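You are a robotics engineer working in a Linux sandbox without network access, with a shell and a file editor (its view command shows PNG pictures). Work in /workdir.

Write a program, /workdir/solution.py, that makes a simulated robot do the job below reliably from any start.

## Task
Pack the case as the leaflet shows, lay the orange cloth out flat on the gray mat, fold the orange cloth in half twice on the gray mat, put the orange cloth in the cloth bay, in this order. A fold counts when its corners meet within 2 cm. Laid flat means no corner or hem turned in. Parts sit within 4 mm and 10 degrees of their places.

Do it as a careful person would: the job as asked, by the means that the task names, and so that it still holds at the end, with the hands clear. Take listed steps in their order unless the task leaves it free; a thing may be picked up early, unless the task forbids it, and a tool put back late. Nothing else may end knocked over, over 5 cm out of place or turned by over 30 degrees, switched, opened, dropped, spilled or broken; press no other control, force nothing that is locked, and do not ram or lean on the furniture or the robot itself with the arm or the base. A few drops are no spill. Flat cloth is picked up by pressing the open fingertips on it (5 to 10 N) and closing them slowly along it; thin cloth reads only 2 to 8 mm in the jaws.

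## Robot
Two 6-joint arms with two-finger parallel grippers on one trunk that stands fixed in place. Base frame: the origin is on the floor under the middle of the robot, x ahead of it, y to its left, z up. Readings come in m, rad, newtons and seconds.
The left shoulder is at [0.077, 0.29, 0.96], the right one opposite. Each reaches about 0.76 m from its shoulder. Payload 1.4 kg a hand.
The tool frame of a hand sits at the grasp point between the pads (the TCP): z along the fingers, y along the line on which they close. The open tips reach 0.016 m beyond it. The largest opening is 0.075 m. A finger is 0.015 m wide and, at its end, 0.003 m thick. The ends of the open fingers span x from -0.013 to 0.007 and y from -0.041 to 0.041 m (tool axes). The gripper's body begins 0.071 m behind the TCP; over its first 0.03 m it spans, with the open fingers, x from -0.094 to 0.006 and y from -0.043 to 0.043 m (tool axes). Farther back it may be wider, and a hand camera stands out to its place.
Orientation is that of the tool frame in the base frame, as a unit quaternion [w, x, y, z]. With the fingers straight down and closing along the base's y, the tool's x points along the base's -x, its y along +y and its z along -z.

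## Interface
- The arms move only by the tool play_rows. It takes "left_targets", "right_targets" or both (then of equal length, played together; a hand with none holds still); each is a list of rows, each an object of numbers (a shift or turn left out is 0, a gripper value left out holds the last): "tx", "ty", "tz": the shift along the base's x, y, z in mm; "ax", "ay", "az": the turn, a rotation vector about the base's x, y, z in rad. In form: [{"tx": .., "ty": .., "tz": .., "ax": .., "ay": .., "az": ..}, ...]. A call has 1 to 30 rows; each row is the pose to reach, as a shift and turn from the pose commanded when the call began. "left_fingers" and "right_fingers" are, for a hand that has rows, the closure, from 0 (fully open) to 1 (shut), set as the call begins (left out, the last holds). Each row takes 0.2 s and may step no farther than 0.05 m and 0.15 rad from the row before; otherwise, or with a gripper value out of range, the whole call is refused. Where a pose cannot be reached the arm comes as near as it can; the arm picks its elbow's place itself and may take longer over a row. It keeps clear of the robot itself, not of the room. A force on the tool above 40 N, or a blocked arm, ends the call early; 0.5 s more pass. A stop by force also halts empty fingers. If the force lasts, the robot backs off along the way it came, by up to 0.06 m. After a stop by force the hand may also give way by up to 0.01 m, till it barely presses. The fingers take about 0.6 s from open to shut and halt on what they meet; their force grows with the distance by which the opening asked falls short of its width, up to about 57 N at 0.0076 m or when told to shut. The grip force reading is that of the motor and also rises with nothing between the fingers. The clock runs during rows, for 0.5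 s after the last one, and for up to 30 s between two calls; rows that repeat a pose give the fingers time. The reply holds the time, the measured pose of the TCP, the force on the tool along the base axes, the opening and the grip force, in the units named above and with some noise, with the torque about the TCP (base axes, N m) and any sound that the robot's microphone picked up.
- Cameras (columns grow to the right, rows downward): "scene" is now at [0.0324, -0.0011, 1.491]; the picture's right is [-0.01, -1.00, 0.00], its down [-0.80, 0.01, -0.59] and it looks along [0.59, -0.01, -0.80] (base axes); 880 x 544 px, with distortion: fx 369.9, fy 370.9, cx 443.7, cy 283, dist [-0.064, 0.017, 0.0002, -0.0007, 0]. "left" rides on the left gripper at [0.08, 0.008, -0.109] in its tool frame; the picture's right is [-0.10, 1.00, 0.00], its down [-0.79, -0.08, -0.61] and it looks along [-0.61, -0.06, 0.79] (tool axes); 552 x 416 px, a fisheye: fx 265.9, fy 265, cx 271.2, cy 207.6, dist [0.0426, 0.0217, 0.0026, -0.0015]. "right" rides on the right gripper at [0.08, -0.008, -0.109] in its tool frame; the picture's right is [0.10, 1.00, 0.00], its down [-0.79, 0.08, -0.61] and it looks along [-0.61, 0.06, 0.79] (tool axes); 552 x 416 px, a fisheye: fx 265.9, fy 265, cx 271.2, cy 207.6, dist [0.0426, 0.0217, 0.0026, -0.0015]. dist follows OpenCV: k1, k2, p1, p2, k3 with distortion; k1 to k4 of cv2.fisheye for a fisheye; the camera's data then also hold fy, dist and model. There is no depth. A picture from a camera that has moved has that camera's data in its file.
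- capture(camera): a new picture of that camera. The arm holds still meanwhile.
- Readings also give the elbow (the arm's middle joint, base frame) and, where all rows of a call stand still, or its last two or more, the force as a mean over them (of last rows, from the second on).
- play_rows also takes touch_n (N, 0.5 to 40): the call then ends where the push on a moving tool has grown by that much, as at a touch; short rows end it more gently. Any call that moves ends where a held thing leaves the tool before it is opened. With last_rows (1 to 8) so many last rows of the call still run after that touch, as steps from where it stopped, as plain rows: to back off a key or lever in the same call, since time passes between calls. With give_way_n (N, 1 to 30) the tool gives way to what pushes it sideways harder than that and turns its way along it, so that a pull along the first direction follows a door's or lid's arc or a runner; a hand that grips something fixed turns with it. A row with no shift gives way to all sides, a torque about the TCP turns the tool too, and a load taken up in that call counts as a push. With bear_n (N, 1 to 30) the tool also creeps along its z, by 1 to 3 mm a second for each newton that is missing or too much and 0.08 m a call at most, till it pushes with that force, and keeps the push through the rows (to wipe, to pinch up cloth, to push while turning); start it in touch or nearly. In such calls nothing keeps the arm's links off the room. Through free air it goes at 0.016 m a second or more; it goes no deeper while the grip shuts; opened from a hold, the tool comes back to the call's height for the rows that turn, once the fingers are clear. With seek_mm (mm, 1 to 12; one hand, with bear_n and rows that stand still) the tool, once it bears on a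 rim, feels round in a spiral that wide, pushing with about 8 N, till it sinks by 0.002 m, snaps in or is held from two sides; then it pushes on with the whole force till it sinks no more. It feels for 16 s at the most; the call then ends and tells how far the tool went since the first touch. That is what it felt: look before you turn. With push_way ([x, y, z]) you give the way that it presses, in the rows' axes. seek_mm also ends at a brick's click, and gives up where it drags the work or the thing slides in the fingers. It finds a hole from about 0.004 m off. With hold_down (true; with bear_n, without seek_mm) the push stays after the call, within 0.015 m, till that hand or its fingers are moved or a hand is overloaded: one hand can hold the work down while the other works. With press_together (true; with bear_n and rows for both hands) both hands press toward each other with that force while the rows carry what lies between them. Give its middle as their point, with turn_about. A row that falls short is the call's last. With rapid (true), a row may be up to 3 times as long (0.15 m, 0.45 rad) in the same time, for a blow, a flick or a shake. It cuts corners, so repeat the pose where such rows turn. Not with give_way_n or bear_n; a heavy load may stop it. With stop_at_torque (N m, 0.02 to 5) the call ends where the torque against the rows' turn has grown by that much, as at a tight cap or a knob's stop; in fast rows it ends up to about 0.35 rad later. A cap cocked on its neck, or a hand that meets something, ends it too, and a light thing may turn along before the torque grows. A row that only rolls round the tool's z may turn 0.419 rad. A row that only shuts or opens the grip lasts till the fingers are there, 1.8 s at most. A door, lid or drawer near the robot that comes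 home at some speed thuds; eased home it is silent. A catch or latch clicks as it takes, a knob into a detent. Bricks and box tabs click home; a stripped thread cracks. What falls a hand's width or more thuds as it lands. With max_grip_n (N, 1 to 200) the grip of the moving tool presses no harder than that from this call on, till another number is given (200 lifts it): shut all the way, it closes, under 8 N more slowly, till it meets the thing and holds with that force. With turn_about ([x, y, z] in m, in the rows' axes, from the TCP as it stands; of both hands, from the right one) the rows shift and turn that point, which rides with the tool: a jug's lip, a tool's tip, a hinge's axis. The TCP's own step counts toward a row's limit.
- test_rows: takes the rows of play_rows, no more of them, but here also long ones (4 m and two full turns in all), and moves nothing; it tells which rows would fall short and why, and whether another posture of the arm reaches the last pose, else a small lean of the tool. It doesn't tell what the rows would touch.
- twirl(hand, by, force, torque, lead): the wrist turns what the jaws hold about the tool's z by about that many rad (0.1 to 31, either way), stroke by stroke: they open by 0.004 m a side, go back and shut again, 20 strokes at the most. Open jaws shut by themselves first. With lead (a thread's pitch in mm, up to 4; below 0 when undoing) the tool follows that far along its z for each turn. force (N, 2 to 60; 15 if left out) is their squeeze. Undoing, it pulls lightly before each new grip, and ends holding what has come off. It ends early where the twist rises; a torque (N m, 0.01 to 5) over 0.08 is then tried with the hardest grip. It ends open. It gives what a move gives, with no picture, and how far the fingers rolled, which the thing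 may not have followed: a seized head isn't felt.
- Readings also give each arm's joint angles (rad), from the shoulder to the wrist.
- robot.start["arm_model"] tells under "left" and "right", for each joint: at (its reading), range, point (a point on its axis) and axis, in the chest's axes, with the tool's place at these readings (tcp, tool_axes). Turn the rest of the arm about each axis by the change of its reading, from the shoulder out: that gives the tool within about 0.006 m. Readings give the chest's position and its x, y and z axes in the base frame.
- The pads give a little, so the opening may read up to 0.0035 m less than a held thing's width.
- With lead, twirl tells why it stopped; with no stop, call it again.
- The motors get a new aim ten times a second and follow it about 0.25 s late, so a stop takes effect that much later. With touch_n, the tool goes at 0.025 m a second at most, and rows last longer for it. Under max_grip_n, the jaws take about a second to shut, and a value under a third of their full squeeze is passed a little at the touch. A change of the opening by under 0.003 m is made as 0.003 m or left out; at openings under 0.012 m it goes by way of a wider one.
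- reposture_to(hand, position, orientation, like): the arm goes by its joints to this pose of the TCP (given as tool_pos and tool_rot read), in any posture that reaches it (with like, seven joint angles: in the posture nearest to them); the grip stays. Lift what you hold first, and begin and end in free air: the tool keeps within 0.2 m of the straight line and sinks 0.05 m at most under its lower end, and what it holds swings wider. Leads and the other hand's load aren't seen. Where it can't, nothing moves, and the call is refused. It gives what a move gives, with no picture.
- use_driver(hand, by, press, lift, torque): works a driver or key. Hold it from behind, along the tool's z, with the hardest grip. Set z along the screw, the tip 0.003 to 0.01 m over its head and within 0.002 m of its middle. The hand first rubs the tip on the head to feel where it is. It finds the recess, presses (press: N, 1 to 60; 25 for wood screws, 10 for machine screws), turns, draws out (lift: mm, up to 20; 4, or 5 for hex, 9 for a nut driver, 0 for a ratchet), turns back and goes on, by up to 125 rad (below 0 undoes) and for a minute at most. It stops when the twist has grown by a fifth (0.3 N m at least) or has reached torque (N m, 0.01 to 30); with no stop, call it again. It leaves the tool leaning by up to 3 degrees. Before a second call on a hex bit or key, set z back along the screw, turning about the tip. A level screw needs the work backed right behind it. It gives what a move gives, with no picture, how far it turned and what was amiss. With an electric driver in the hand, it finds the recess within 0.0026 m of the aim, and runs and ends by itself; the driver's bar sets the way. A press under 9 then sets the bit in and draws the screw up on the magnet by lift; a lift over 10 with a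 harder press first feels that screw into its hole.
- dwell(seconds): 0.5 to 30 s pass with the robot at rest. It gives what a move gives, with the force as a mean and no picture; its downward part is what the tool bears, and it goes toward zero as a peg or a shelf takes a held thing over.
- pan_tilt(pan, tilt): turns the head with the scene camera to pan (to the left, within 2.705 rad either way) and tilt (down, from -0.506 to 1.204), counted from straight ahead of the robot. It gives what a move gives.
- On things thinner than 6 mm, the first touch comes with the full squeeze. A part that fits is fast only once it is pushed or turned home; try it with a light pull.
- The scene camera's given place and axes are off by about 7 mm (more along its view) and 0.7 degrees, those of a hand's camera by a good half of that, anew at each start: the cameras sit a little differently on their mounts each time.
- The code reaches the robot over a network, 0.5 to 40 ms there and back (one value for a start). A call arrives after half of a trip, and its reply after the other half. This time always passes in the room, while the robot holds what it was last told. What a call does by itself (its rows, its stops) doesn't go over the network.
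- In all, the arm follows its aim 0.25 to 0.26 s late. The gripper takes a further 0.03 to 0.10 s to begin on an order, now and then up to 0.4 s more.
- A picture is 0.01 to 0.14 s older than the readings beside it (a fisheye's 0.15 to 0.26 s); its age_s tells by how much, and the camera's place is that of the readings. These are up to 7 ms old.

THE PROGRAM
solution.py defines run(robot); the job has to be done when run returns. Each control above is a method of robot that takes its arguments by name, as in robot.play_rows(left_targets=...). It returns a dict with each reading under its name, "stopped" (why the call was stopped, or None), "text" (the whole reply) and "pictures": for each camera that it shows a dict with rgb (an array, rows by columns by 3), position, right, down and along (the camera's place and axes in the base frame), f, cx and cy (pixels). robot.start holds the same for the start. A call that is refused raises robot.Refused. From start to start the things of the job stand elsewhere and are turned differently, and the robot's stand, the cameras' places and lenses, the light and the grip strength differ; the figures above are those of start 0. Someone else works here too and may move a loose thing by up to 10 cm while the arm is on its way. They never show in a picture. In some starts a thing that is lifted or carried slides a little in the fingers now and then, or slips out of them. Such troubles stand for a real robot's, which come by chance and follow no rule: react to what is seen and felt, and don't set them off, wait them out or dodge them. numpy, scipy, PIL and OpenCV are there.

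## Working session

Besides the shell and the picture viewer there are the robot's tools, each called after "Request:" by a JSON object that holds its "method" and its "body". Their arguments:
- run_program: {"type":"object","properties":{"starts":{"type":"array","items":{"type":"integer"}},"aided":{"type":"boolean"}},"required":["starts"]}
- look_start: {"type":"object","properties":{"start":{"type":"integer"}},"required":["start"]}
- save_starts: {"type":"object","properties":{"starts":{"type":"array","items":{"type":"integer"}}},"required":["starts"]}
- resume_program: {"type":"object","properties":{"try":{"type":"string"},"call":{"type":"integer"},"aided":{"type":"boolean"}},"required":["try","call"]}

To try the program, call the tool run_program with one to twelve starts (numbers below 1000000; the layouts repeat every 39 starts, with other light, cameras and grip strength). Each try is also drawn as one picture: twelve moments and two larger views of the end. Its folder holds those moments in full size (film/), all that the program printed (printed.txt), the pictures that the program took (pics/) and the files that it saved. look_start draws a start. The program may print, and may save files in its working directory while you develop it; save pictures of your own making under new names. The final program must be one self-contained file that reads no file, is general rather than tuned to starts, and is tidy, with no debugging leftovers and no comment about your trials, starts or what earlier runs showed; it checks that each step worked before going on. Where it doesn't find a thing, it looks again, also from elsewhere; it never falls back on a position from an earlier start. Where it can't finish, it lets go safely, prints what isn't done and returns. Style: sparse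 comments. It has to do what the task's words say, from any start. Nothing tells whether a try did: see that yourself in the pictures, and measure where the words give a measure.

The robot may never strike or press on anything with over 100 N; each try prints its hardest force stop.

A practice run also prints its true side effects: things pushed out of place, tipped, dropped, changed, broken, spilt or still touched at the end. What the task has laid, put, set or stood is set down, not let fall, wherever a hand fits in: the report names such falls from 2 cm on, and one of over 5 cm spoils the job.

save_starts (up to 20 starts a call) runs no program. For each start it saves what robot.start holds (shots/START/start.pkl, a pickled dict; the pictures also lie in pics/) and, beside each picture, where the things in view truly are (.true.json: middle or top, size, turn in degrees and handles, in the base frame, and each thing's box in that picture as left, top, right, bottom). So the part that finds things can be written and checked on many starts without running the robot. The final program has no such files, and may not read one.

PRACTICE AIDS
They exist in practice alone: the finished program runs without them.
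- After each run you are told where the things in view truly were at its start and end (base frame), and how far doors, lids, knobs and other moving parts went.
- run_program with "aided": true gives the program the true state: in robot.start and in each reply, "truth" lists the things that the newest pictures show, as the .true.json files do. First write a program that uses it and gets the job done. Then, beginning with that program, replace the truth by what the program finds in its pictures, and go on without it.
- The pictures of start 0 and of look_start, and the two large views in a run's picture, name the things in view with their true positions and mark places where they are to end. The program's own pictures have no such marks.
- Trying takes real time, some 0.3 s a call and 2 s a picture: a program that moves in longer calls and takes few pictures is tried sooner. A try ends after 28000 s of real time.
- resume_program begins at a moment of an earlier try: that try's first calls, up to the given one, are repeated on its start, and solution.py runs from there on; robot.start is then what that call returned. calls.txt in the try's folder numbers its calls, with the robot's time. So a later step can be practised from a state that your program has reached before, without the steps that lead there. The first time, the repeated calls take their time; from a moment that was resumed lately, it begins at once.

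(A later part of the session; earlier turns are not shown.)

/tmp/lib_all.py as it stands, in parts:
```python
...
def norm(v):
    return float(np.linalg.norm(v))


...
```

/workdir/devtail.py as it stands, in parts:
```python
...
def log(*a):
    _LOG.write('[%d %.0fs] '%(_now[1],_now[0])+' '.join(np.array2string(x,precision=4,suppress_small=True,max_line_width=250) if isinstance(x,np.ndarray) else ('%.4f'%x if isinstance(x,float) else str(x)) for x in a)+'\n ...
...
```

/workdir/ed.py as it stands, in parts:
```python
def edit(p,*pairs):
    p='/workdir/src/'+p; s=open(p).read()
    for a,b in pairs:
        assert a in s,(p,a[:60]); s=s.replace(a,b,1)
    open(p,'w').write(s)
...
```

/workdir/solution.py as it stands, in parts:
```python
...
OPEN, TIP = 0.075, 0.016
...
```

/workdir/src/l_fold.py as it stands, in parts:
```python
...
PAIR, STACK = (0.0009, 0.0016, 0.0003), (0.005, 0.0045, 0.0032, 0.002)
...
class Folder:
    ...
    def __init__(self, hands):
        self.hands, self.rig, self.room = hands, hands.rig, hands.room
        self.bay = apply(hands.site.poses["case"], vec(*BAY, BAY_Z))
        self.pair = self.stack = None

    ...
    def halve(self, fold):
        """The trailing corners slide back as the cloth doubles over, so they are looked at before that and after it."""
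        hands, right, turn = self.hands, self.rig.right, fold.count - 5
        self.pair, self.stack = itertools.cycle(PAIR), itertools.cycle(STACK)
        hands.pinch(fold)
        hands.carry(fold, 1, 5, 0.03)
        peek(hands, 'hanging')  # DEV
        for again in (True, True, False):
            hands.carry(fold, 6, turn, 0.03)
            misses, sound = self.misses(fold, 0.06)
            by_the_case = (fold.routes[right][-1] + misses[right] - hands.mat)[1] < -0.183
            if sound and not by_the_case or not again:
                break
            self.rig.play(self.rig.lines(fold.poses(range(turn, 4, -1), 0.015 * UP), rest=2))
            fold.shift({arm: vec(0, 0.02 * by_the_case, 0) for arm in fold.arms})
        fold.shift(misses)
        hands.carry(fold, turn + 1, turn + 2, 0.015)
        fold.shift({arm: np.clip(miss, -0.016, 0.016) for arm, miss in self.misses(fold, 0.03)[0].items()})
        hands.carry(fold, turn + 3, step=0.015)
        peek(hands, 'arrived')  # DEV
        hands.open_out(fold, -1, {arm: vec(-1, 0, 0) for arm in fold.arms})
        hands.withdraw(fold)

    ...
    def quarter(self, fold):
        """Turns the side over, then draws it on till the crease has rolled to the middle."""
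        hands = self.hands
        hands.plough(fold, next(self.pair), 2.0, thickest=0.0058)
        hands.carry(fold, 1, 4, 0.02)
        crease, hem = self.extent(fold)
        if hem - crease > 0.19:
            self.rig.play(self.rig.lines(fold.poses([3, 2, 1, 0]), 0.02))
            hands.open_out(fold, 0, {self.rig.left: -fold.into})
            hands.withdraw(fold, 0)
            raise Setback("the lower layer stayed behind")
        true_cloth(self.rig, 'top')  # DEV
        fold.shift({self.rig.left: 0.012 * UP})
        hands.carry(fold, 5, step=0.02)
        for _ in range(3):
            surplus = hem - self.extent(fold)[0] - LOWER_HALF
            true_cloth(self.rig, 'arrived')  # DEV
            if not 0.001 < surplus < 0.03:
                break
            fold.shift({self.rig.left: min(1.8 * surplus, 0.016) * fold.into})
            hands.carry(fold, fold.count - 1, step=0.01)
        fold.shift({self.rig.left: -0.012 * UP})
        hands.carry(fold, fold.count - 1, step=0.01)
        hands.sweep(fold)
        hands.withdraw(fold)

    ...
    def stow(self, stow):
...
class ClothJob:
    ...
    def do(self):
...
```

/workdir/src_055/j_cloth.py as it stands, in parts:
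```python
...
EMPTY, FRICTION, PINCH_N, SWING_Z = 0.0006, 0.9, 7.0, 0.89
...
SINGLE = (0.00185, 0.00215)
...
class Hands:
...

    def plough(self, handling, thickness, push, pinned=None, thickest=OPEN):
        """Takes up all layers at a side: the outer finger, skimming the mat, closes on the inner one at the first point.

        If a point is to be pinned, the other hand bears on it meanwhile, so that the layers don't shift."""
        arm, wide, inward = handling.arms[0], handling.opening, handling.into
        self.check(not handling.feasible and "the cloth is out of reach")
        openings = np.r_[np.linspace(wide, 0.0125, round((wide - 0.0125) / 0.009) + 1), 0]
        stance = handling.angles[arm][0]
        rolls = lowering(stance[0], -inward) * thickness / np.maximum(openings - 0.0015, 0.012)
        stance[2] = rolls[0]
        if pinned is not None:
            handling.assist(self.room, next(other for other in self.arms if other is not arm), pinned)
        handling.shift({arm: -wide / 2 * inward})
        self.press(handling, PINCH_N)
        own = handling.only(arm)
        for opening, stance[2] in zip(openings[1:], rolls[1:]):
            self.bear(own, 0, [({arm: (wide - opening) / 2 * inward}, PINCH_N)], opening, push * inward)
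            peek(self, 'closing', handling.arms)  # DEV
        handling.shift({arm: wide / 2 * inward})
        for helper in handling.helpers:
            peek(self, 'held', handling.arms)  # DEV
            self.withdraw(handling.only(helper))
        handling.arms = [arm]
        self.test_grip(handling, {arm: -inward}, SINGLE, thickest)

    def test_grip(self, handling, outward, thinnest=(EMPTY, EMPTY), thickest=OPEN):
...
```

View /workdir/v/a.png

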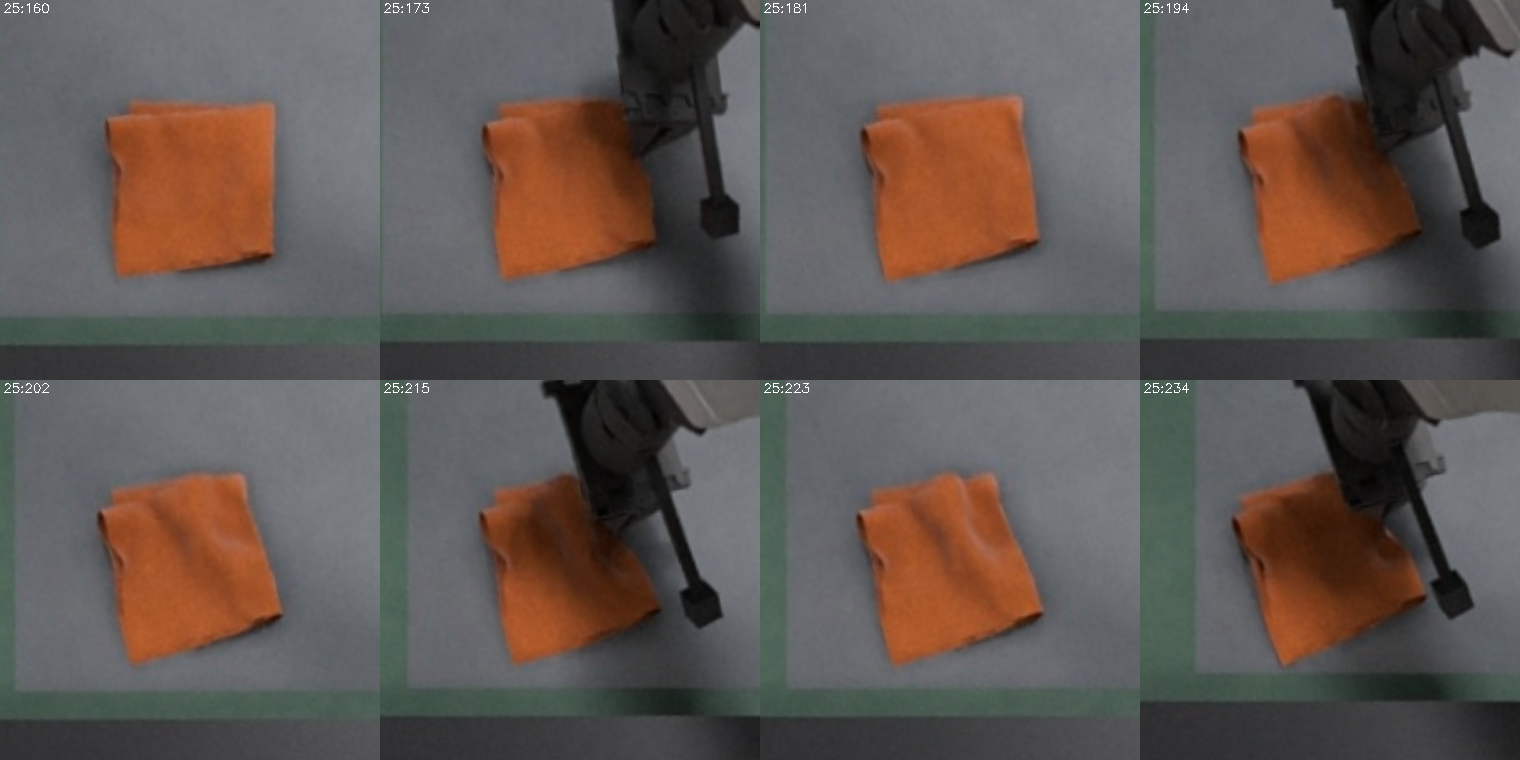

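```bash
cd /workdir && cat > /tmp/bay.py <<'EOF'
import sys,re,glob,ast,itertools,numpy as np
rows=[]
for run in sys.argv[1:]:
  for d in sorted(glob.glob('runs/%s_*'%run)):
    order=None;pre=None;w=None
    for l in open(d+'/log.txt'):
        m=re.match(r'\[(\d+) \d+s\] (.*?) ?TRUE open (\S+) top \S+ corners (.*)',l)
        if m:
            c=np.array(ast.literal_eval(m[4])); note=m[2].strip(); last=c
            if note=='bay' and pre is not None:
                r=c[order]-c[order[0]]
                mx=lambda r:max(np.linalg.norm(a-b) for a,b in itertools.combinations(r,2))
                rows.append((r[3,1],'%-12s w %s  pre LT %-12s RT %-13s RB %-13s max %2.0f -> LT %-13s RT %-13s RB %-13s max %2.0f'%(d[5:],w,*(str(v.tolist()).replace(' ','') for v in pre[1:]),mx(pre),*(str(v.tolist()).replace(' ','') for v in r[1:]),mx(r)))); pre=None
        elif 'checkpoint flat' in l:
            k=np.argsort(last[:,0]); near=k[:2][np.argsort(last[k[:2],1])]; far=k[2:][np.argsort(last[k[2:],1])]; order=[far[1],near[1],near[0],far[0]]
        elif 'checkpoint f2' in l: pre=last[order]-last[order[0]]
        elif 'shut right' in l: w=l.split()[-2]
for r in sorted(rows): print(r[1])
EOF
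python3 /tmp/bay.py 053 054 057 058
```

```text
054_start62  w 0.0017  pre LT [-10,-3,0]   RT [-7,-6,3]     RB [-7,-8,4]     max 11 -> LT [-10,-1,1]    RT [-1,-5,3]     RB [-12,-24,-1]  max 27
058_start7   w 0.0079  pre LT [3,-1,2]     RT [-5,5,3]      RB [-1,-6,6]     max 12 -> LT [3,0,1]       RT [8,-7,4]      RB [7,-22,5]     max 24
054_start59  w 0.0015  pre LT [0,1,2]      RT [11,5,9]      RB [3,-4,8]      max 15 -> LT [-1,1,3]      RT [12,2,12]     RB [-4,-21,8]    max 28
053_start11  w 0.0022  pre LT [23,-3,-2]   RT [7,-4,25]     RB [7,-8,31]     max 37 -> LT [13,0,8]      RT [7,-4,24]     RB [-1,-16,27]   max 31
054_start55  w 0.0021  pre LT [7,-2,2]     RT [-4,-4,0]     RB [-5,-11,0]    max 15 -> LT [6,-2,2]      RT [-4,-3,0]     RB [-7,-16,0]    max 19
054_start54  w 0.0021  pre LT [5,0,1]      RT [-7,10,2]     RB [-4,-3,3]     max 16 -> LT [3,-1,1]      RT [-3,2,7]      RB [-3,-15,6]    max 17
057_start7   w 0.0064  pre LT [-4,0,1]     RT [3,24,0]      RB [2,4,3]       max 25 -> LT [0,0,1]       RT [18,13,4]     RB [10,-15,4]    max 29
058_start33  w 0.0022  pre LT [7,-6,1]     RT [-6,-5,2]     RB [-4,-8,3]     max 13 -> LT [6,-5,2]      RT [-6,-5,3]     RB [-3,-14,3]    max 15
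053_start1   w 0.0022  pre LT [3,-3,0]     RT [3,1,2]       RB [-1,-7,-1]    max  9 -> LT [3,-1,1]      RT [5,1,2]       RB [2,-13,2]     max 14
054_start57  w 0.0023  pre LT [-3,1,2]     RT [-4,-3,7]     RB [-4,-9,8]     max 13 -> LT [-3,0,3]      RT [-2,-6,8]     RB [-7,-13,7]    max 16
054_start58  w 0.0083  pre LT [-1,-2,1]    RT [31,7,3]      RB [-8,-8,1]     max 42 -> LT [0,0,1]       RT [37,-5,4]     RB [-6,-13,4]    max 44
057_start33  w 0.0022  pre LT [-1,-4,3]    RT [0,5,4]       RB [9,-6,8]      max 15 -> LT [1,-1,2]      RT [2,2,6]       RB [7,-13,7]     max 16
053_start35  w 0.0024  pre LT [0,4,4]      RT [-8,-4,14]    RB [-6,-9,18]    max 21 -> LT [-1,1,6]      RT [-6,-9,10]    RB [-7,-12,14]   max 20
053_start7   w 0.0021  pre LT [8,-1,1]     RT [-12,-9,7]    RB [2,-6,3]      max 22 -> LT [2,-1,2]      RT [-12,-4,7]    RB [-2,-11,4]    max 15
054_start56  w 0.0032  pre LT [9,0,2]      RT [-2,7,3]      RB [-4,-9,0]     max 16 -> LT [8,0,3]       RT [5,4,3]       RB [3,-11,1]     max 15
058_start4   w 0.0020  pre LT [3,5,1]      RT [2,9,6]       RB [-1,5,5]      max 11 -> LT [1,1,2]       RT [3,1,10]      RB [-4,-11,5]    max 15
054_start52  w 0.0078  pre LT [3,-1,2]     RT [-1,10,5]     RB [1,1,5]       max 12 -> LT [2,-2,2]      RT [4,4,7]       RB [2,-10,5]     max 14
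054_start53  w 0.0074  pre LT [2,-1,2]     RT [-3,11,3]     RB [-1,-1,3]     max 13 -> LT [1,-1,2]      RT [3,6,6]       RB [-1,-10,3]    max 17
057_start4   w 0.0023  pre LT [-16,0,0]    RT [-19,8,6]     RB [-14,1,7]     max 21 -> LT [-16,-4,-1]   RT [-17,3,8]     RB [-20,-9,6]    max 23
053_start19  w 0.0081  pre LT [6,-1,0]     RT [-4,7,0]      RB [1,2,3]       max 13 -> LT [4,0,1]       RT [2,4,3]       RB [4,-8,3]      max 12
054_start61  w 0.0082  pre LT [5,0,2]      RT [4,10,2]      RB [2,6,4]       max 11 -> LT [4,0,4]       RT [7,5,11]      RB [0,-8,11]     max 15
053_start4   w 0.0020  pre LT [-1,2,0]     RT [5,16,8]      RB [5,3,24]      max 25 -> LT [-2,-1,3]     RT [5,8,12]      RB [-4,-7,8]     max 18
058_start0   w 0.0072  pre LT [6,1,1]      RT [-9,13,0]     RB [7,4,13]      max 22 -> LT [4,1,1]       RT [0,12,3]      RB [15,-7,16]    max 27
058_start14  w 0.0029  pre LT [10,1,2]     RT [-5,4,2]      RB [-4,-3,4]     max 15 -> LT [9,2,2]       RT [-3,4,2]      RB [-4,-6,3]     max 15
053_start1   w 0.0022  pre LT [2,2,3]      RT [4,6,4]       RB [19,5,8]      max 21 -> LT [1,1,4]       RT [4,2,4]       RB [10,-5,8]     max 14
053_start32  w 0.0027  pre LT [0,6,2]      RT [1,8,7]       RB [-4,-1,5]     max 11 -> LT [0,4,4]       RT [8,5,6]       RB [1,-4,4]      max 12
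053_start8   w 0.0020  pre LT [9,1,2]      RT [12,7,12]     RB [0,-2,10]     max 18 -> LT [8,0,3]       RT [14,5,9]      RB [8,-4,9]      max 17
054_start60  w 0.0072  pre LT [8,7,1]      RT [0,14,2]      RB [-4,6,1]      max 14 -> LT [3,5,3]       RT [-1,8,6]      RB [-3,-4,3]     max 13
057_start0   w 0.0072  pre LT [1,0,1]      RT [-12,4,1]     RB [3,6,8]       max 17 -> LT [0,0,1]       RT [-7,3,4]      RB [7,-4,6]      max 16
057_start25  w 0.0035  pre LT [-3,-3,2]    RT [-11,9,2]     RB [-3,2,4]      max 14 -> LT [-4,0,1]      RT [-9,13,2]     RB [-3,3,4]      max 16
057_start1   w 0.0022  pre LT [0,0,1]      RT [-11,11,0]    RB [1,4,3]       max 16 -> LT [0,2,1]       RT [-7,11,0]     RB [4,4,4]       max 14
```

```bash
cd /workdir && cat > e_tmp.py <<'EOF'
from ed import *
edit('l_fold.py',
("self.pair = self.stack = None", "self.pair_tries = self.stack_tries = None"),
("self.pair, self.stack = itertools.cycle(PAIR), itertools.cycle(STACK)", "self.pair_tries, self.stack_tries = itertools.count(), itertools.count()"),
("hands.plough(fold, next(self.pair), 2.0, thickest=0.0058)", "hands.plough(fold, PAIR[next(self.pair_tries) % len(PAIR)], 2.0, thickest=0.0058)"),
("""        hands = self.hands
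        hands.plough(stow, next(self.stack), 6.0, stow.corner)
""", """        \"\"\"Each grip that misses rumples the stack, so after two of them a hold on its top layer has to do.\"\"\"
        hands, tries = self.hands, next(self.stack_tries)
        hands.plough(stow, STACK[tries % len(STACK)], 6.0, stow.corner, SINGLE if tries < 2 else (EMPTY, EMPTY))
"""),
)
edit('j_cloth.py',
("def plough(self, handling, thickness, push, pinned=None, thickest=OPEN):", "def plough(self, handling, thickness, push, pinned=None, thinnest=SINGLE, thickest=OPEN):"),
("self.test_grip(handling, {arm: -inward}, SINGLE, thickest)", "self.test_grip(handling, {arm: -inward}, thinnest, thickest)"),
)
EOF
python3 e_tmp.py
python3 mkfinal.py; python3 /tmp/names.py; python3 -m py_compile solution.py && wc solution.py; grep -nE "DEV|log\(|peek|checkpoint|true_cloth|truth|open\(|pickle" solution.py | head; grep -n "self\.pair\b\|self\.stack\b" solution.py; grep -n "#" solution.py | cut -c1-170; awk 'length>125' solution.py | wc -l; cp solution.py sol_059.py; cp -r src src_059
```

```text
2930 lines; longest 122
undefined set()
used once [] []
attr never read set()
attr never set ['BORDER_REPLICATE', 'CHAIN_APPROX_NONE', 'DOUBT', 'GaussianBlur', 'INTER_LINEAR', 'MORPH_CLOSE', 'MORPH_OPEN', 'RETR_EXTERNAL', 'ROW_KEYS', 'Refused', 'Rodrigues', 'Sobel', 'abs', 'all', 'any', 'append', 'arange', 'arccos', 'arcsin', 'arctan2', 'argmax', 'argmin', 'argsort', 'argwhere', 'array', 'as_matrix', 'as_rotvec', 'asarray', 'ascontiguousarray', 'astype', 'block', 'boxPoints', 'broadcast_arrays', 'c_', 'capture', 'ceil', 'cholesky', 'clip', 'column_stack', 'combinations', 'concatenate', 'contourArea', 'convexHull', 'copy', 'cos', 'cross', 'cumsum', 'default_rng', 'diag', 'diff', 'dilate', 'distance_transform_edt',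 'dstack', 'einsum', 'exp', 'fillConvexPoly', 'findContours', 'flatnonzero', 'float32', 'from_euler', 'from_matrix', 'from_quat', 'from_rotvec', 'fromkeys', 'full', 'full_like', 'gaussian_filter1d', 'geomspace', 'get', 'groove', 'half', 'hstack', 'hypot', 'inf', 'int32', 'integers', 'interp', 'inv', 'isfinite', 'islice', 'items', 'join', 'kron', 'linalg', 'linspace', 'log', 'lstsq', 'max', 'maximum', 'maximum_filter1d', 'mean', 'median', 'meshgrid', 'mgrid', 'min', 'minAreaRect', 'minimum', 'minimum_filter', 'morphologyEx', 'moveaxis', 'ogrid', 'ones', 'ones_like', 'outer', 'pan_tilt', 'permutations', 'pi', 'play_rows', 'polylines', 'product', 'ptp', 'r_', 'random', 'remap', 'repeat', 'reshape', 'resize', 'round', 'search', 'select', 'sign', 'sin', 'sort', 'spins', 'sqrt', 'stack', 'standard_normal', 'start', 'sum', 'suppress', 'svd', 'tanh', 'tensordot', 'test_rows', 'tile', 'transpose', 'uint8', 'uniform', 'unique', 'unravel_index', 'values', 'vstack', 'where', 'zeros']
  2929  18810 154072 solution.py
335:    image = np.dstack([np.log(image[..., 0]), image[..., 1:]])
1046:                light = np.log(sample(view.tones(0.8), pixels)[..., 0])[:, view.sees(pixels).all(0)]
1096:        log = np.log(cv2.GaussianBlur(view.rgb.astype(np.float32), (0, 0), 0.8) + 8)
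1119:    return np.clip(np.log(ratio) / 3, -1, 1 - 0.85 * shade[..., 4])
252:# An edge is a row of: point, tangent, outward way, change of tones going outward (zero: any), facing.
253:# It shows where the eye is on its outward side (facing 1), on its inward side (-1) or always (0).
429:# The fixtures, each about its own middle, at their heights over the floor.
521:# A finger's outline: (tool x, distance outward from its inner face, tool z).
550:    # Spreads of the joints' zeros, sag and play; the base, the links and the tool; a passing local error.
1069:# Colours of faces that look up, in white light: log brightness, log red/green, log blue/green; spreads of the last two.
1153:        if isinstance(shape, Block) and site.floor(self.centre) == BAY_Z:  # It mirrors as gray as the bay is.
1240:# A finger along tool z, from its root to its tip: z, how far it spans toward -x, its thickness.
1397:# The leaflet's steps: part, its place in the case, its turn there, the height at which it starts to go in.
1408:# Where to aim beside a part's place, try after try, in mm along the tool's x and y.
1468:    # Finding the parts
1525:    # Moving
1822:# The hand as balls (tool x, y, z, radius), and the arm's as shares of its links (link, share, radius).
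1974:        # The pose commanded for pressing lies nearer to the trunk, and is refused if the camera would touch that.
2182:# The most that a ridge of one layer reads in the jaws, squeezed hard and lightly.
2673:# How thick two and four layers are taken to be, at the first try to grip them and at the next ones.
2675:# The shortest and the longest that the right, far, left and near sides of a true fold are.
0
```

Request:
{"method": "run_program", "body": {"starts": [76,77,78,79,80,81,82,83,84,85,86,87]}}

```text
start 76: the program ran to its end; ended at 771 s after 456 calls; force stops 1, the hardest at 40 N; side effects: none; picture: runs/059_start76/film.png
truly, at the start (base frame, m): splicing block middle [0.43, -0.371, 0.764], turned -70.0 degrees; leader roll middle [0.357, -0.282, 0.757], turned -90.0 degrees; leader roll middle [0.277, -0.282, 0.757], turned -90.0 degrees; splicing roll middle [0.365, -0.469, 0.748], turned 58.0 degrees; head brush middle [0.349, -0.351, 0.784], turned 146.0 degrees; oil bottle middle [0.527, -0.438, 0.777], turned -156.0 degrees; head cleaner bottle middle [0.289, -0.451, 0.778], turned 155.0 degrees; swab tube middle [0.427, -0.281, 0.788], turned -4.0 degrees; orange cloth middle [0.327, 0.265, 0.756], its own corners [[0.343, 0.397, 0.749], [0.349, 0.295, 0.741], [0.391, 0.179, 0.741], [0.238, 0.235, 0.74]], 26% lying open; gray mat top [0.395, 0.19, 0.74], turned -90.0 degrees; cloth bay top [0.458, -0.132, 0.753], turned -90.0 degrees; tape care case middle [0.395, -0.132, 0.774], turned -90.0 degrees; case board middle [0.395, -0.21, 0.744], turned -90.0 degrees; case leaflet middle [0.689, -0.024, 0.873], turned -88.0 degrees
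truly, at the end (base frame, m): splicing block middle [0.276, -0.191, 0.768], turned 90.0 degrees; leader roll middle [0.277, -0.065, 0.779], turned -90.0 degrees; leader roll middle [0.276, -0.064, 0.795], turned 0.0 degrees; splicing roll middle [0.276, -0.125, 0.779], turned 163.0 degrees; head brush middle [0.338, -0.209, 0.788], turned 176.0 degrees; oil bottle middle [0.338, -0.114, 0.79], turned -116.0 degrees; head cleaner bottle middle [0.338, -0.062, 0.791], turned -131.0 degrees; swab tube middle [0.339, -0.164, 0.792], turned 82.0 degrees; orange cloth middle [0.45, -0.132, 0.756], its own corners [[0.381, -0.072, 0.754], [0.384, -0.076, 0.76], [0.382, -0.07, 0.758], [0.385, -0.069, 0.755]], 25% lying open; gray mat top [0.395, 0.19, 0.74], turned -90.0 degrees; cloth bay top [0.458, -0.132, 0.753], turned -90.0 degrees
The case is packed and the cloth lies folded in its bay.

start 77: the program ran to its end; ended at 230 s after 151 calls; force stops 0; side effects: none; picture: runs/059_start77/film.png
truly, at the start (base frame, m): splicing block middle [0.242, -0.442, 0.764], turned -81.0 degrees; leader roll middle [0.267, -0.328, 0.757], turned -71.0 degrees; leader roll middle [0.46, -0.516, 0.748], turned 61.0 degrees; splicing roll middle [0.317, -0.41, 0.757], turned -90.0 degrees; head brush middle [0.34, -0.459, 0.775], turned -100.0 degrees; oil bottle middle [0.37, -0.364, 0.786], turned -145.0 degrees; head cleaner bottle middle [0.477, -0.371, 0.787], turned -36.0 degrees; swab tube middle [0.327, -0.522, 0.779], turned -66.0 degrees; orange cloth middle [0.354, 0.149, 0.756], its own corners [[0.312, 0.244, 0.741], [0.357, 0.175, 0.74], [0.441, 0.103, 0.741], [0.264, 0.095, 0.741]], 29% lying open; gray mat top [0.345, 0.14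, 0.74], turned -90.0 degrees; cloth bay top [0.408, -0.182, 0.753], turned -90.0 degrees; tape care case middle [0.345, -0.182, 0.774], turned -90.0 degrees; case board middle [0.345, -0.26, 0.744], turned -90.0 degrees; case leaflet middle [0.652, 0.02, 0.873], turned -85.0 degrees; blue t-shirt middle [0.635, -0.446, 0.775], its own corners (two of the hem, then the upper outer ends) [[0.63, -0.527, 0.742], [0.612, -0.451, 0.741], [0.733, -0.43, 0.741], [0.562, -0.507, 0.743]], the middle of its top edge [0.688, -0.354, 0.742], 17% lying open
truly, at the end (base frame, m): splicing block middle [0.23, -0.443, 0.764], turned -127.0 degrees; leader roll middle [0.226, -0.117, 0.779], turned 4.0 degrees; leader roll middle [0.46, -0.516, 0.748], turned 61.0 degrees; splicing roll middle [0.227, -0.177, 0.779], turned -29.0 degrees; head brush middle [0.34, -0.459, 0.775], turned -100.0 degrees; oil bottle middle [0.37, -0.364, 0.786], turned -145.0 degrees; head cleaner bottle middle [0.477, -0.371, 0.787], turned -35.0 degrees; swab tube middle [0.327, -0.522, 0.779], turned -66.0 degrees; orange cloth middle [0.354, 0.149, 0.756], its own corners [[0.312, 0.244, 0.741], [0.357, 0.175, 0.74], [0.441, 0.103, 0.741], [0.264, 0.095, 0.741]], 29% lying open; gray mat top [0.345, 0.14, 0.74], turned -90.0 degrees; cloth bay top [0.409, -0.183, 0.753], turned -90.0 degrees; case board middle [0.345, -0.26, 0.744], turned -90.0 degrees; tape care case middle [0.346, -0.183, 0.774], turned -90.0 degrees; blue t-shirt middle [0.635, -0.446, 0.775], its own corners (two of the hem, then the upper outer ends) [[0.63, -0.527, 0.742], [0.612, -0.451, 0.741], [0.733, -0.43, 0.741], [0.562, -0.507, 0.743]], the middle of its top edge [0.688, -0.354, 0.742], 17% lying open
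Trying again: stopped in row 5 (right hand): the held thing left the tool; the commanded pose is now the measured one
Stopped: the splicing block is not packed. Not done: the splicing block, the oil bottle, the head brush, the green leader roll, the swab tube, the cleaner bottle, the cloth.

start 78: the program ran to its end; ended at 1291 s after 732 calls; force stops 1, the hardest at 40 N; side effects: none; picture: runs/059_start78/film.png
truly, at the start (base frame, m): splicing block middle [0.3, -0.381, 0.764], turned 5.0 degrees; leader roll middle [0.418, -0.372, 0.757], turned 75.0 degrees; leader roll middle [0.411, -0.461, 0.753], turned 178.0 degrees; splicing roll middle [0.31, -0.53, 0.748], turned -111.0 degrees; head brush middle [0.58, -0.435, 0.784], turned 35.0 degrees; oil bottle middle [0.572, -0.343, 0.786], turned -160.0 degrees; head cleaner bottle middle [0.491, -0.483, 0.778], turned -9.0 degrees; swab tube middle [0.572, -0.527, 0.779], turned 74.0 degrees; orange cloth middle [0.459, 0.244, 0.753], its own corners [[0.447, 0.353, 0.746], [0.47, 0.293, 0.741], [0.539, 0.15, 0.746], [0.383, 0.254, 0.741]], 29% lying open; gray mat top [0.445, 0.14, 0.74], turned -90.0 degrees; cloth bay top [0.508, -0.182, 0.753], turned -90.0 degrees; case board middle [0.445, -0.26, 0.744], turned -90.0 degrees; tape care case middle [0.445, -0.182, 0.774], turned -90.0 degrees
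truly, at the end (base frame, m): splicing block middle [0.325, -0.241, 0.768], turned 90.0 degrees; leader roll middle [0.326, -0.115, 0.779], turned 150.0 degrees; leader roll middle [0.326, -0.115, 0.795], turned -18.0 degrees; splicing roll middle [0.326, -0.175, 0.779], turned 5.0 degrees; head brush middle [0.388, -0.259, 0.788], turned 50.0 degrees; oil bottle middle [0.388, -0.165, 0.79], turned -141.0 degrees; head cleaner bottle middle [0.388, -0.112, 0.791], turned 67.0 degrees; swab tube middle [0.388, -0.214, 0.792], turned -166.0 degrees; orange cloth middle [0.504, -0.173, 0.757], its own corners [[0.437, -0.109, 0.76], [0.439, -0.111, 0.759], [0.438, -0.113, 0.756], [0.437, -0.117, 0.763]], 26% lying open; gray mat top [0.445, 0.14, 0.74], turned -90.0 degrees; cloth bay top [0.509, -0.182, 0.753], turned -90.0 degrees
The fold is not true; starting over.
Trying again: the cloth was not pinched
The case is packed and the cloth lies folded in its bay.

start 79: the program ran to its end; ended at 668 s after 388 calls; force stops 0; side effects: none; picture: runs/059_start79/film.png
truly, at the start (base frame, m): splicing block middle [0.281, -0.46, 0.764], turned 0.0 degrees; leader roll middle [0.391, -0.452, 0.757], turned -102.0 degrees; leader roll middle [0.277, -0.382, 0.757], turned -90.0 degrees; splicing roll middle [0.264, -0.542, 0.748], turned 60.0 degrees; head brush middle [0.487, -0.444, 0.784], turned 154.0 degrees; oil bottle middle [0.412, -0.58, 0.777], turned 1.0 degrees; head cleaner bottle middle [0.544, -0.425, 0.787], turned 130.0 degrees; swab tube middle [0.45, -0.544, 0.755], turned 178.0 degrees; orange cloth middle [0.388, 0.194, 0.758], its own corners [[0.372, 0.286, 0.741], [0.399, 0.211, 0.741], [0.457, 0.119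, 0.741], [0.3, 0.17, 0.741]], 27% lying open; gray mat top [0.395, 0.09, 0.74], turned -90.0 degrees; cloth bay top [0.458, -0.232, 0.753], turned -90.0 degrees; case board middle [0.395, -0.31, 0.744], turned -90.0 degrees; tape care case middle [0.395, -0.232, 0.774], turned -90.0 degrees; case leaflet middle [0.686, -0.066, 0.873], turned -93.0 degrees
truly, at the end (base frame, m): splicing block middle [0.275, -0.291, 0.768], turned 90.0 degrees; leader roll middle [0.275, -0.164, 0.779], turned -44.0 degrees; leader roll middle [0.275, -0.165, 0.795], turned -27.0 degrees; splicing roll middle [0.276, -0.225, 0.779], turned 105.0 degrees; head brush middle [0.339, -0.307, 0.788], turned 139.0 degrees; oil bottle middle [0.338, -0.213, 0.79], turned 1.0 degrees; head cleaner bottle middle [0.338, -0.161, 0.791], turned -171.0 degrees; swab tube middle [0.339, -0.263, 0.792], turned -35.0 degrees; orange cloth middle [0.461, -0.225, 0.756], its own corners [[0.4, -0.158, 0.757], [0.398, -0.167, 0.759], [0.394, -0.156, 0.757], [0.404, -0.157, 0.756]], 26% lying open; gray mat top [0.395, 0.09, 0.74], turned -90.0 degrees; cloth bay top [0.458, -0.232, 0.753], turned -90.0 degrees; case board middle [0.395, -0.31, 0.744], turned -90.0 degrees
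The case is packed and the cloth lies folded in its bay.

start 80: the program ran to its end; ended at 862 s after 532 calls; force stops 1, the hardest at 40 N; side effects: none; picture: runs/059_start80/film.png
truly, at the start (base frame, m): splicing block middle [0.448, -0.397, 0.764], turned -48.0 degrees; leader roll middle [0.485, -0.504, 0.748], turned -138.0 degrees; leader roll middle [0.38, -0.495, 0.748], turned 165.0 degrees; splicing roll middle [0.307, -0.44, 0.757], turned -14.0 degrees; head brush middle [0.379, -0.392, 0.784], turned 73.0 degrees; oil bottle middle [0.32, -0.354, 0.786], turned 80.0 degrees; head cleaner bottle middle [0.461, -0.328, 0.787], turned -90.0 degrees; swab tube middle [0.235, -0.524, 0.779], turned -110.0 degrees; orange cloth middle [0.361, 0.221, 0.756], its own corners [[0.362, 0.337, 0.741], [0.387, 0.263, 0.741], [0.438, 0.139, 0.741], [0.259, 0.183, 0.741]], 30% lying open; gray mat top [0.345, 0.14, 0.74], turned -90.0 degrees; cloth bay top [0.408, -0.182, 0.753], turned -90.0 degrees; tape care case middle [0.345, -0.182, 0.774], turned -90.0 degrees; case board middle [0.345, -0.26, 0.744], turned -90.0 degrees
truly, at the end (base frame, m): splicing block middle [0.225, -0.239, 0.768], turned 90.0 degrees; leader roll middle [0.226, -0.115, 0.779], turned 42.0 degrees; leader roll middle [0.226, -0.115, 0.795], turned -105.0 degrees; splicing roll middle [0.226, -0.175, 0.779], turned 32.0 degrees; head brush middle [0.288, -0.258, 0.788], turned 152.0 degrees; oil bottle middle [0.288, -0.164, 0.79], turned 145.0 degrees; head cleaner bottle middle [0.288, -0.113, 0.791], turned -116.0 degrees; swab tube middle [0.288, -0.214, 0.792], turned 37.0 degrees; orange cloth middle [0.403, -0.176, 0.757],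 its own corners [[0.333, -0.11, 0.756], [0.347, -0.113, 0.756], [0.337, -0.114, 0.754], [0.338, -0.122, 0.758]], 26% lying open; gray mat top [0.345, 0.14, 0.74], turned -90.0 degrees; cloth bay top [0.408, -0.182, 0.753], turned -90.0 degrees; case board middle [0.345, -0.26, 0.744], turned -90.0 degrees
Trying again: the head brush does not go in
Trying again: the head brush was not gripped
Trying again: no grasp of the head brush is in reach
The case is packed and the cloth lies folded in its bay.

start 81: the program ran to its end; ended at 638 s after 386 calls; force stops 0; side effects: none; picture: runs/059_start81/film.png
truly, at the start (base frame, m): splicing block middle [0.323, -0.416, 0.764], turned 90.0 degrees; leader roll middle [0.268, -0.556, 0.748], turned -142.0 degrees; leader roll middle [0.523, -0.379, 0.757], turned 112.0 degrees; splicing roll middle [0.547, -0.539, 0.748], turned -173.0 degrees; head brush middle [0.456, -0.412, 0.784], turned 61.0 degrees; oil bottle middle [0.259, -0.397, 0.786], turned 119.0 degrees; head cleaner bottle middle [0.523, -0.471, 0.787], turned 88.0 degrees; swab tube middle [0.363, -0.564, 0.779], turned 91.0 degrees; orange cloth middle [0.419, 0.144, 0.754], its own corners [[0.42, 0.259, 0.741], [0.439, 0.182, 0.741], [0.5, 0.057, 0.741], [0.34, 0.143, 0.741]], 28% lying open; gray mat top [0.395, 0.09, 0.74], turned -90.0 degrees; cloth bay top [0.458, -0.232, 0.753], turned -90.0 degrees; case board middle [0.395, -0.31, 0.744], turned -90.0 degrees; tape care case middle [0.395, -0.232, 0.774], turned -90.0 degrees
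truly, at the end (base frame, m): splicing block middle [0.276, -0.29, 0.768], turned -90.0 degrees; leader roll middle [0.276, -0.165, 0.779], turned 12.0 degrees; leader roll middle [0.276, -0.165, 0.795], turned 163.0 degrees; splicing roll middle [0.276, -0.223, 0.779], turned -69.0 degrees; head brush middle [0.339, -0.307, 0.788], turned 28.0 degrees; oil bottle middle [0.338, -0.215, 0.79], turned 165.0 degrees; head cleaner bottle middle [0.338, -0.163, 0.791], turned 149.0 degrees; swab tube middle [0.338, -0.264, 0.792], turned -146.0 degrees; orange cloth middle [0.459, -0.221, 0.756], its own corners [[0.399, -0.152, 0.754], [0.398, -0.165, 0.764], [0.396, -0.15, 0.756], [0.402, -0.152, 0.756]], 26% lying open; gray mat top [0.395, 0.09, 0.74], turned -90.0 degrees; cloth bay top [0.458, -0.232, 0.753], turned -90.0 degrees
The case is packed and the cloth lies folded in its bay.

start 82: the program ran to its end; ended at 1107 s after 687 calls; force stops 1, the hardest at 40 N; side effects: none; picture: runs/059_start82/film.png
truly, at the start (base frame, m): splicing block middle [0.289, -0.515, 0.761], turned -138.0 degrees; leader roll middle [0.519, -0.376, 0.757], turned -172.0 degrees; leader roll middle [0.383, -0.537, 0.748], turned 70.0 degrees; splicing roll middle [0.512, -0.541, 0.748], turned -126.0 degrees; head brush middle [0.44, -0.449, 0.784], turned -168.0 degrees; oil bottle middle [0.449, -0.583, 0.777], turned -101.0 degrees; head cleaner bottle middle [0.427, -0.373, 0.787], turned -105.0 degrees; swab tube middle [0.365, -0.408, 0.788], turned 50.0 degrees; orange cloth middle [0.349, 0.141, 0.754], its own corners [[0.34, 0.259, 0.741], [0.364, 0.176, 0.741], [0.417, 0.072, 0.741], [0.421, 0.143, 0.741]], 25% lying open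; gray mat top [0.395, 0.09, 0.74], turned -90.0 degrees; cloth bay top [0.458, -0.232, 0.753], turned -90.0 degrees; case board middle [0.395, -0.31, 0.744], turned -90.0 degrees; tape care case middle [0.395, -0.232, 0.774], turned -90.0 degrees; case leaflet middle [0.729, 0.008, 0.873], turned -73.0 degrees
truly, at the end (base frame, m): splicing block middle [0.277, -0.292, 0.777], turned -90.0 degrees; leader roll middle [0.276, -0.166, 0.779], turned -63.0 degrees; leader roll middle [0.276, -0.166, 0.795], turned 139.0 degrees; splicing roll middle [0.277, -0.226, 0.779], turned -54.0 degrees; head brush middle [0.34, -0.309, 0.788], turned -138.0 degrees; oil bottle middle [0.338, -0.215, 0.79], turned -11.0 degrees; head cleaner bottle middle [0.339, -0.164, 0.791], turned -45.0 degrees; swab tube middle [0.339, -0.264, 0.792], turned -174.0 degrees; orange cloth middle [0.456, -0.234, 0.758], its own corners [[0.396, -0.169, 0.761], [0.394, -0.166, 0.759], [0.402, -0.167, 0.76], [0.4, -0.17, 0.754]], 24% lying open; gray mat top [0.395, 0.09, 0.74], turned -90.0 degrees; cloth bay top [0.459, -0.233, 0.753], turned -90.0 degrees; case board middle [0.395, -0.31, 0.744], turned -90.0 degrees
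Trying again: the splicing block does not go in
The fold is not true; starting over.
The case is packed and the cloth lies folded in its bay.

start 83: the program ran to its end; ended at 860 s after 532 calls; force stops 1, the hardest at 40 N; side effects: none; picture: runs/059_start83/film.png
truly, at the start (base frame, m): splicing block middle [0.297, -0.424, 0.764], turned -122.0 degrees; leader roll middle [0.59, -0.581, 0.748], turned -115.0 degrees; leader roll middle [0.375, -0.556, 0.748], turned 123.0 degrees; splicing roll middle [0.364, -0.395, 0.757], turned 157.0 degrees; head brush middle [0.59, -0.471, 0.784], turned -98.0 degrees; oil bottle middle [0.426, -0.437, 0.786], turned -115.0 degrees; head cleaner bottle middle [0.569, -0.403, 0.787], turned -25.0 degrees; swab tube middle [0.465, -0.574, 0.779], turned 88.0 degrees; orange cloth middle [0.483, 0.16, 0.753], its own corners [[0.488, 0.265, 0.741], [0.492, 0.185, 0.74], [0.518, 0.064, 0.741], [0.391, 0.153, 0.74]], 28% lying open; gray mat top [0.445, 0.09, 0.74], turned -90.0 degrees; cloth bay top [0.508, -0.232, 0.753], turned -90.0 degrees; case board middle [0.445, -0.31, 0.744], turned -90.0 degrees; tape care case middle [0.445, -0.232, 0.774], turned -90.0 degrees
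truly, at the end (base frame, m): splicing block middle [0.326, -0.291, 0.768], turned -90.0 degrees; leader roll middle [0.327, -0.165, 0.779], turned -17.0 degrees; leader roll middle [0.326, -0.165, 0.795], turned -107.0 degrees; splicing roll middle [0.327, -0.225, 0.779], turned -175.0 degrees; head brush middle [0.388, -0.309, 0.788], turned -99.0 degrees; oil bottle middle [0.388, -0.215, 0.79], turned -85.0 degrees; head cleaner bottle middle [0.388, -0.163, 0.791], turned 34.0 degrees; swab tube middle [0.389, -0.264, 0.792], turned -167.0 degrees; orange cloth middle [0.507, -0.235, 0.757], its own corners [[0.456, -0.162, 0.767], [0.455, -0.169, 0.766], [0.449, -0.164, 0.754], [0.455, -0.163, 0.758]], 25% lying open; gray mat top [0.445, 0.09, 0.74], turned -90.0 degrees; cloth bay top [0.509, -0.232, 0.753], turned -90.0 degrees
Trying again: the cloth was not pinched
Trying again: the cloth was not pinched
The case is packed and the cloth lies folded in its bay.

start 84: the program ran to its end; ended at 641 s after 394 calls; force stops 0; side effects: none; picture: runs/059_start84/film.png
truly, at the start (base frame, m): splicing block middle [0.253, -0.384, 0.764], turned -163.0 degrees; leader roll middle [0.263, -0.578, 0.748], turned -25.0 degrees; leader roll middle [0.364, -0.57, 0.748], turned -159.0 degrees; splicing roll middle [0.536, -0.4, 0.757], turned 122.0 degrees; head brush middle [0.448, -0.585, 0.775], turned 120.0 degrees; oil bottle middle [0.404, -0.463, 0.786], turned -113.0 degrees; head cleaner bottle middle [0.503, -0.544, 0.778], turned 130.0 degrees; swab tube middle [0.324, -0.455, 0.788], turned 171.0 degrees; orange cloth middle [0.33, 0.126, 0.756], its own corners [[0.322, 0.25, 0.741], [0.338, 0.147, 0.741],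 [0.403, 0.054, 0.741], [0.244, 0.099, 0.74]], 26% lying open; gray mat top [0.395, 0.09, 0.74], turned -90.0 degrees; cloth bay top [0.458, -0.232, 0.753], turned -90.0 degrees; tape care case middle [0.395, -0.232, 0.774], turned -90.0 degrees; case board middle [0.395, -0.31, 0.744], turned -90.0 degrees
truly, at the end (base frame, m): splicing block middle [0.275, -0.291, 0.768], turned -90.0 degrees; leader roll middle [0.276, -0.165, 0.779], turned 95.0 degrees; leader roll middle [0.276, -0.165, 0.795], turned -55.0 degrees; splicing roll middle [0.276, -0.224, 0.779], turned -174.0 degrees; head brush middle [0.338, -0.309, 0.788], turned 150.0 degrees; oil bottle middle [0.338, -0.214, 0.79], turned -52.0 degrees; head cleaner bottle middle [0.338, -0.163, 0.791], turned -157.0 degrees; swab tube middle [0.338, -0.264, 0.792], turned -69.0 degrees; orange cloth middle [0.463, -0.221, 0.757], its own corners [[0.403, -0.151, 0.754], [0.403, -0.16, 0.757], [0.407, -0.145, 0.763], [0.406, -0.157, 0.757]], 26% lying open; gray mat top [0.395, 0.09, 0.74], turned -90.0 degrees; cloth bay top [0.458, -0.232, 0.753], turned -90.0 degrees; case board middle [0.395, -0.31, 0.744], turned -90.0 degrees
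The case is packed and the cloth lies folded in its bay.

start 85: the program ran to its end; ended at 823 s after 568 calls; force stops 0; side effects: none; picture: runs/059_start85/film.png
truly, at the start (base frame, m): splicing block middle [0.474, -0.631, 0.755], turned 26.0 degrees; leader roll middle [0.389, -0.611, 0.748], turned 139.0 degrees; leader roll middle [0.383, -0.499, 0.757], turned -84.0 degrees; splicing roll middle [0.292, -0.558, 0.753], turned -172.0 degrees; head brush middle [0.461, -0.47, 0.784], turned 12.0 degrees; oil bottle middle [0.252, -0.619, 0.777], turned -132.0 degrees; head cleaner bottle middle [0.519, -0.488, 0.787], turned -111.0 degrees; swab tube middle [0.355, -0.419, 0.788], turned 50.0 degrees; orange cloth middle [0.414, 0.115, 0.757], its own corners [[0.416, 0.23, 0.741], [0.421, 0.134, 0.741], [0.478, 0.009, 0.741], [0.332, 0.11, 0.741]], 27% lying open; gray mat top [0.395, 0.04, 0.74], turned -90.0 degrees; cloth bay top [0.458, -0.282, 0.753], turned -90.0 degrees; case board middle [0.395, -0.36, 0.744], turned -90.0 degrees; tape care case middle [0.395, -0.282, 0.774], turned -90.0 degrees
truly, at the end (base frame, m): splicing block middle [0.276, -0.341, 0.768], turned 90.0 degrees; leader roll middle [0.277, -0.215, 0.779], turned -116.0 degrees; leader roll middle [0.276, -0.215, 0.795], turned -24.0 degrees; splicing roll middle [0.277, -0.275, 0.779], turned -7.0 degrees; head brush middle [0.339, -0.36, 0.788], turned 88.0 degrees; oil bottle middle [0.339, -0.266, 0.79], turned -58.0 degrees; head cleaner bottle middle [0.339, -0.213, 0.791], turned -53.0 degrees; swab tube middle [0.339, -0.313, 0.792], turned 155.0 degrees; orange cloth middle [0.464, -0.269, 0.756], its own corners [[0.409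, -0.196, 0.754], [0.411, -0.203, 0.76], [0.415, -0.188, 0.758], [0.413, -0.196, 0.756]], 26% lying open; gray mat top [0.395, 0.04, 0.74], turned -90.0 degrees; cloth bay top [0.459, -0.283, 0.753], turned -90.0 degrees; case board middle [0.395, -0.36, 0.744], turned -90.0 degrees; tape care case middle [0.395, -0.283, 0.774], turned -90.0 degrees
Trying again: the splicing block does not go in
The case is packed and the cloth lies folded in its bay.

start 86: the program ran to its end; ended at 767 s after 470 calls; force stops 0; side effects: none; picture: runs/059_start86/film.png
truly, at the start (base frame, m): splicing block middle [0.353, -0.403, 0.763], turned -85.0 degrees; leader roll middle [0.307, -0.282, 0.757], turned -90.0 degrees; leader roll middle [0.209, -0.29, 0.757], turned -173.0 degrees; splicing roll middle [0.416, -0.377, 0.757], turned -11.0 degrees; head brush middle [0.304, -0.408, 0.775], turned 63.0 degrees; oil bottle middle [0.299, -0.477, 0.777], turned -165.0 degrees; head cleaner bottle middle [0.487, -0.463, 0.778], turned 113.0 degrees; swab tube middle [0.404, -0.467, 0.779], turned -71.0 degrees; orange cloth middle [0.301, 0.241, 0.758], its own corners [[0.289, 0.354, 0.742], [0.305, 0.265, 0.741], [0.369, 0.173, 0.741], [0.227, 0.194, 0.741]], 23% lying open; gray mat top [0.345, 0.19, 0.74], turned -90.0 degrees; cloth bay top [0.408, -0.132, 0.753], turned -90.0 degrees; case board middle [0.345, -0.21, 0.744], turned -90.0 degrees; tape care case middle [0.345, -0.132, 0.774], turned -90.0 degrees; blue t-shirt middle [0.635, -0.396, 0.775], its own corners (two of the hem, then the upper outer ends) [[0.63, -0.477, 0.742], [0.612, -0.401, 0.741], [0.733, -0.38, 0.741], [0.562, -0.457, 0.743]], the middle of its top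 edge [0.688, -0.304, 0.742], 17% lying open; case leaflet middle [0.667, -0.024, 0.873], turned -80.0 degrees
truly, at the end (base frame, m): splicing block middle [0.225, -0.189, 0.768], turned 90.0 degrees; leader roll middle [0.227, -0.063, 0.779], turned -41.0 degrees; leader roll middle [0.225, -0.064, 0.795], turned -98.0 degrees; splicing roll middle [0.226, -0.124, 0.779], turned 3.0 degrees; head brush middle [0.29, -0.208, 0.788], turned 93.0 degrees; oil bottle middle [0.288, -0.113, 0.79], turned -91.0 degrees; head cleaner bottle middle [0.288, -0.063, 0.791], turned -172.0 degrees; swab tube middle [0.289, -0.164, 0.792], turned 45.0 degrees; orange cloth middle [0.397, -0.132, 0.757], its own corners [[0.329, -0.073, 0.756], [0.33, -0.069, 0.763], [0.327, -0.084, 0.765], [0.325, -0.079, 0.753]], 26% lying open; gray mat top [0.345, 0.19, 0.74], turned -90.0 degrees; cloth bay top [0.409, -0.132, 0.753], turned -90.0 degrees
The case is packed and the cloth lies folded in its bay.

start 87: the program ran to its end; ended at 1008 s after 603 calls; force stops 1, the hardest at 40 N; side effects: none; picture: runs/059_start87/film.png
truly, at the start (base frame, m): splicing block middle [0.489, -0.558, 0.755], turned -77.0 degrees; leader roll middle [0.381, -0.564, 0.748], turned 41.0 degrees; leader roll middle [0.272, -0.558, 0.748], turned 138.0 degrees; splicing roll middle [0.47, -0.383, 0.757], turned 163.0 degrees; head brush middle [0.35, -0.387, 0.784], turned -105.0 degrees; oil bottle middle [0.209, -0.446, 0.786], turned -150.0 degrees; head cleaner bottle middle [0.294, -0.384, 0.787], turned 141.0 degrees; swab tube middle [0.309, -0.463, 0.788], turned 141.0 degrees; orange cloth middle [0.372, 0.218, 0.756], its own corners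 [[0.36, 0.32, 0.741], [0.374, 0.24, 0.74], [0.439, 0.13, 0.741], [0.285, 0.199, 0.741]], 27% lying open; gray mat top [0.345, 0.09, 0.74], turned -90.0 degrees; cloth bay top [0.408, -0.232, 0.753], turned -90.0 degrees; case board middle [0.345, -0.31, 0.744], turned -90.0 degrees; tape care case middle [0.345, -0.232, 0.774], turned -90.0 degrees; case leaflet middle [0.654, -0.079, 0.873], turned -87.0 degrees
truly, at the end (base frame, m): splicing block middle [0.224, -0.29, 0.768], turned 90.0 degrees; leader roll middle [0.223, -0.165, 0.779], turned 116.0 degrees; leader roll middle [0.224, -0.165, 0.795], turned -146.0 degrees; splicing roll middle [0.223, -0.225, 0.779], turned -166.0 degrees; head brush middle [0.287, -0.308, 0.788], turned -89.0 degrees; oil bottle middle [0.286, -0.214, 0.79], turned -82.0 degrees; head cleaner bottle middle [0.285, -0.162, 0.791], turned -154.0 degrees; swab tube middle [0.286, -0.263, 0.792], turned -93.0 degrees; orange cloth middle [0.405, -0.223, 0.757], its own corners [[0.349, -0.148, 0.762], [0.346, -0.157, 0.759], [0.344, -0.156, 0.754], [0.347, -0.159, 0.764]], 25% lying open; gray mat top [0.345, 0.09, 0.74], turned -90.0 degrees; cloth bay top [0.406, -0.232, 0.753], turned -90.0 degrees; case board middle [0.345, -0.31, 0.744], turned -90.0 degrees
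Trying again: the splicing block is not at its place
The fold is not true; starting over.
The case is packed and the cloth lies folded in its bay.
```

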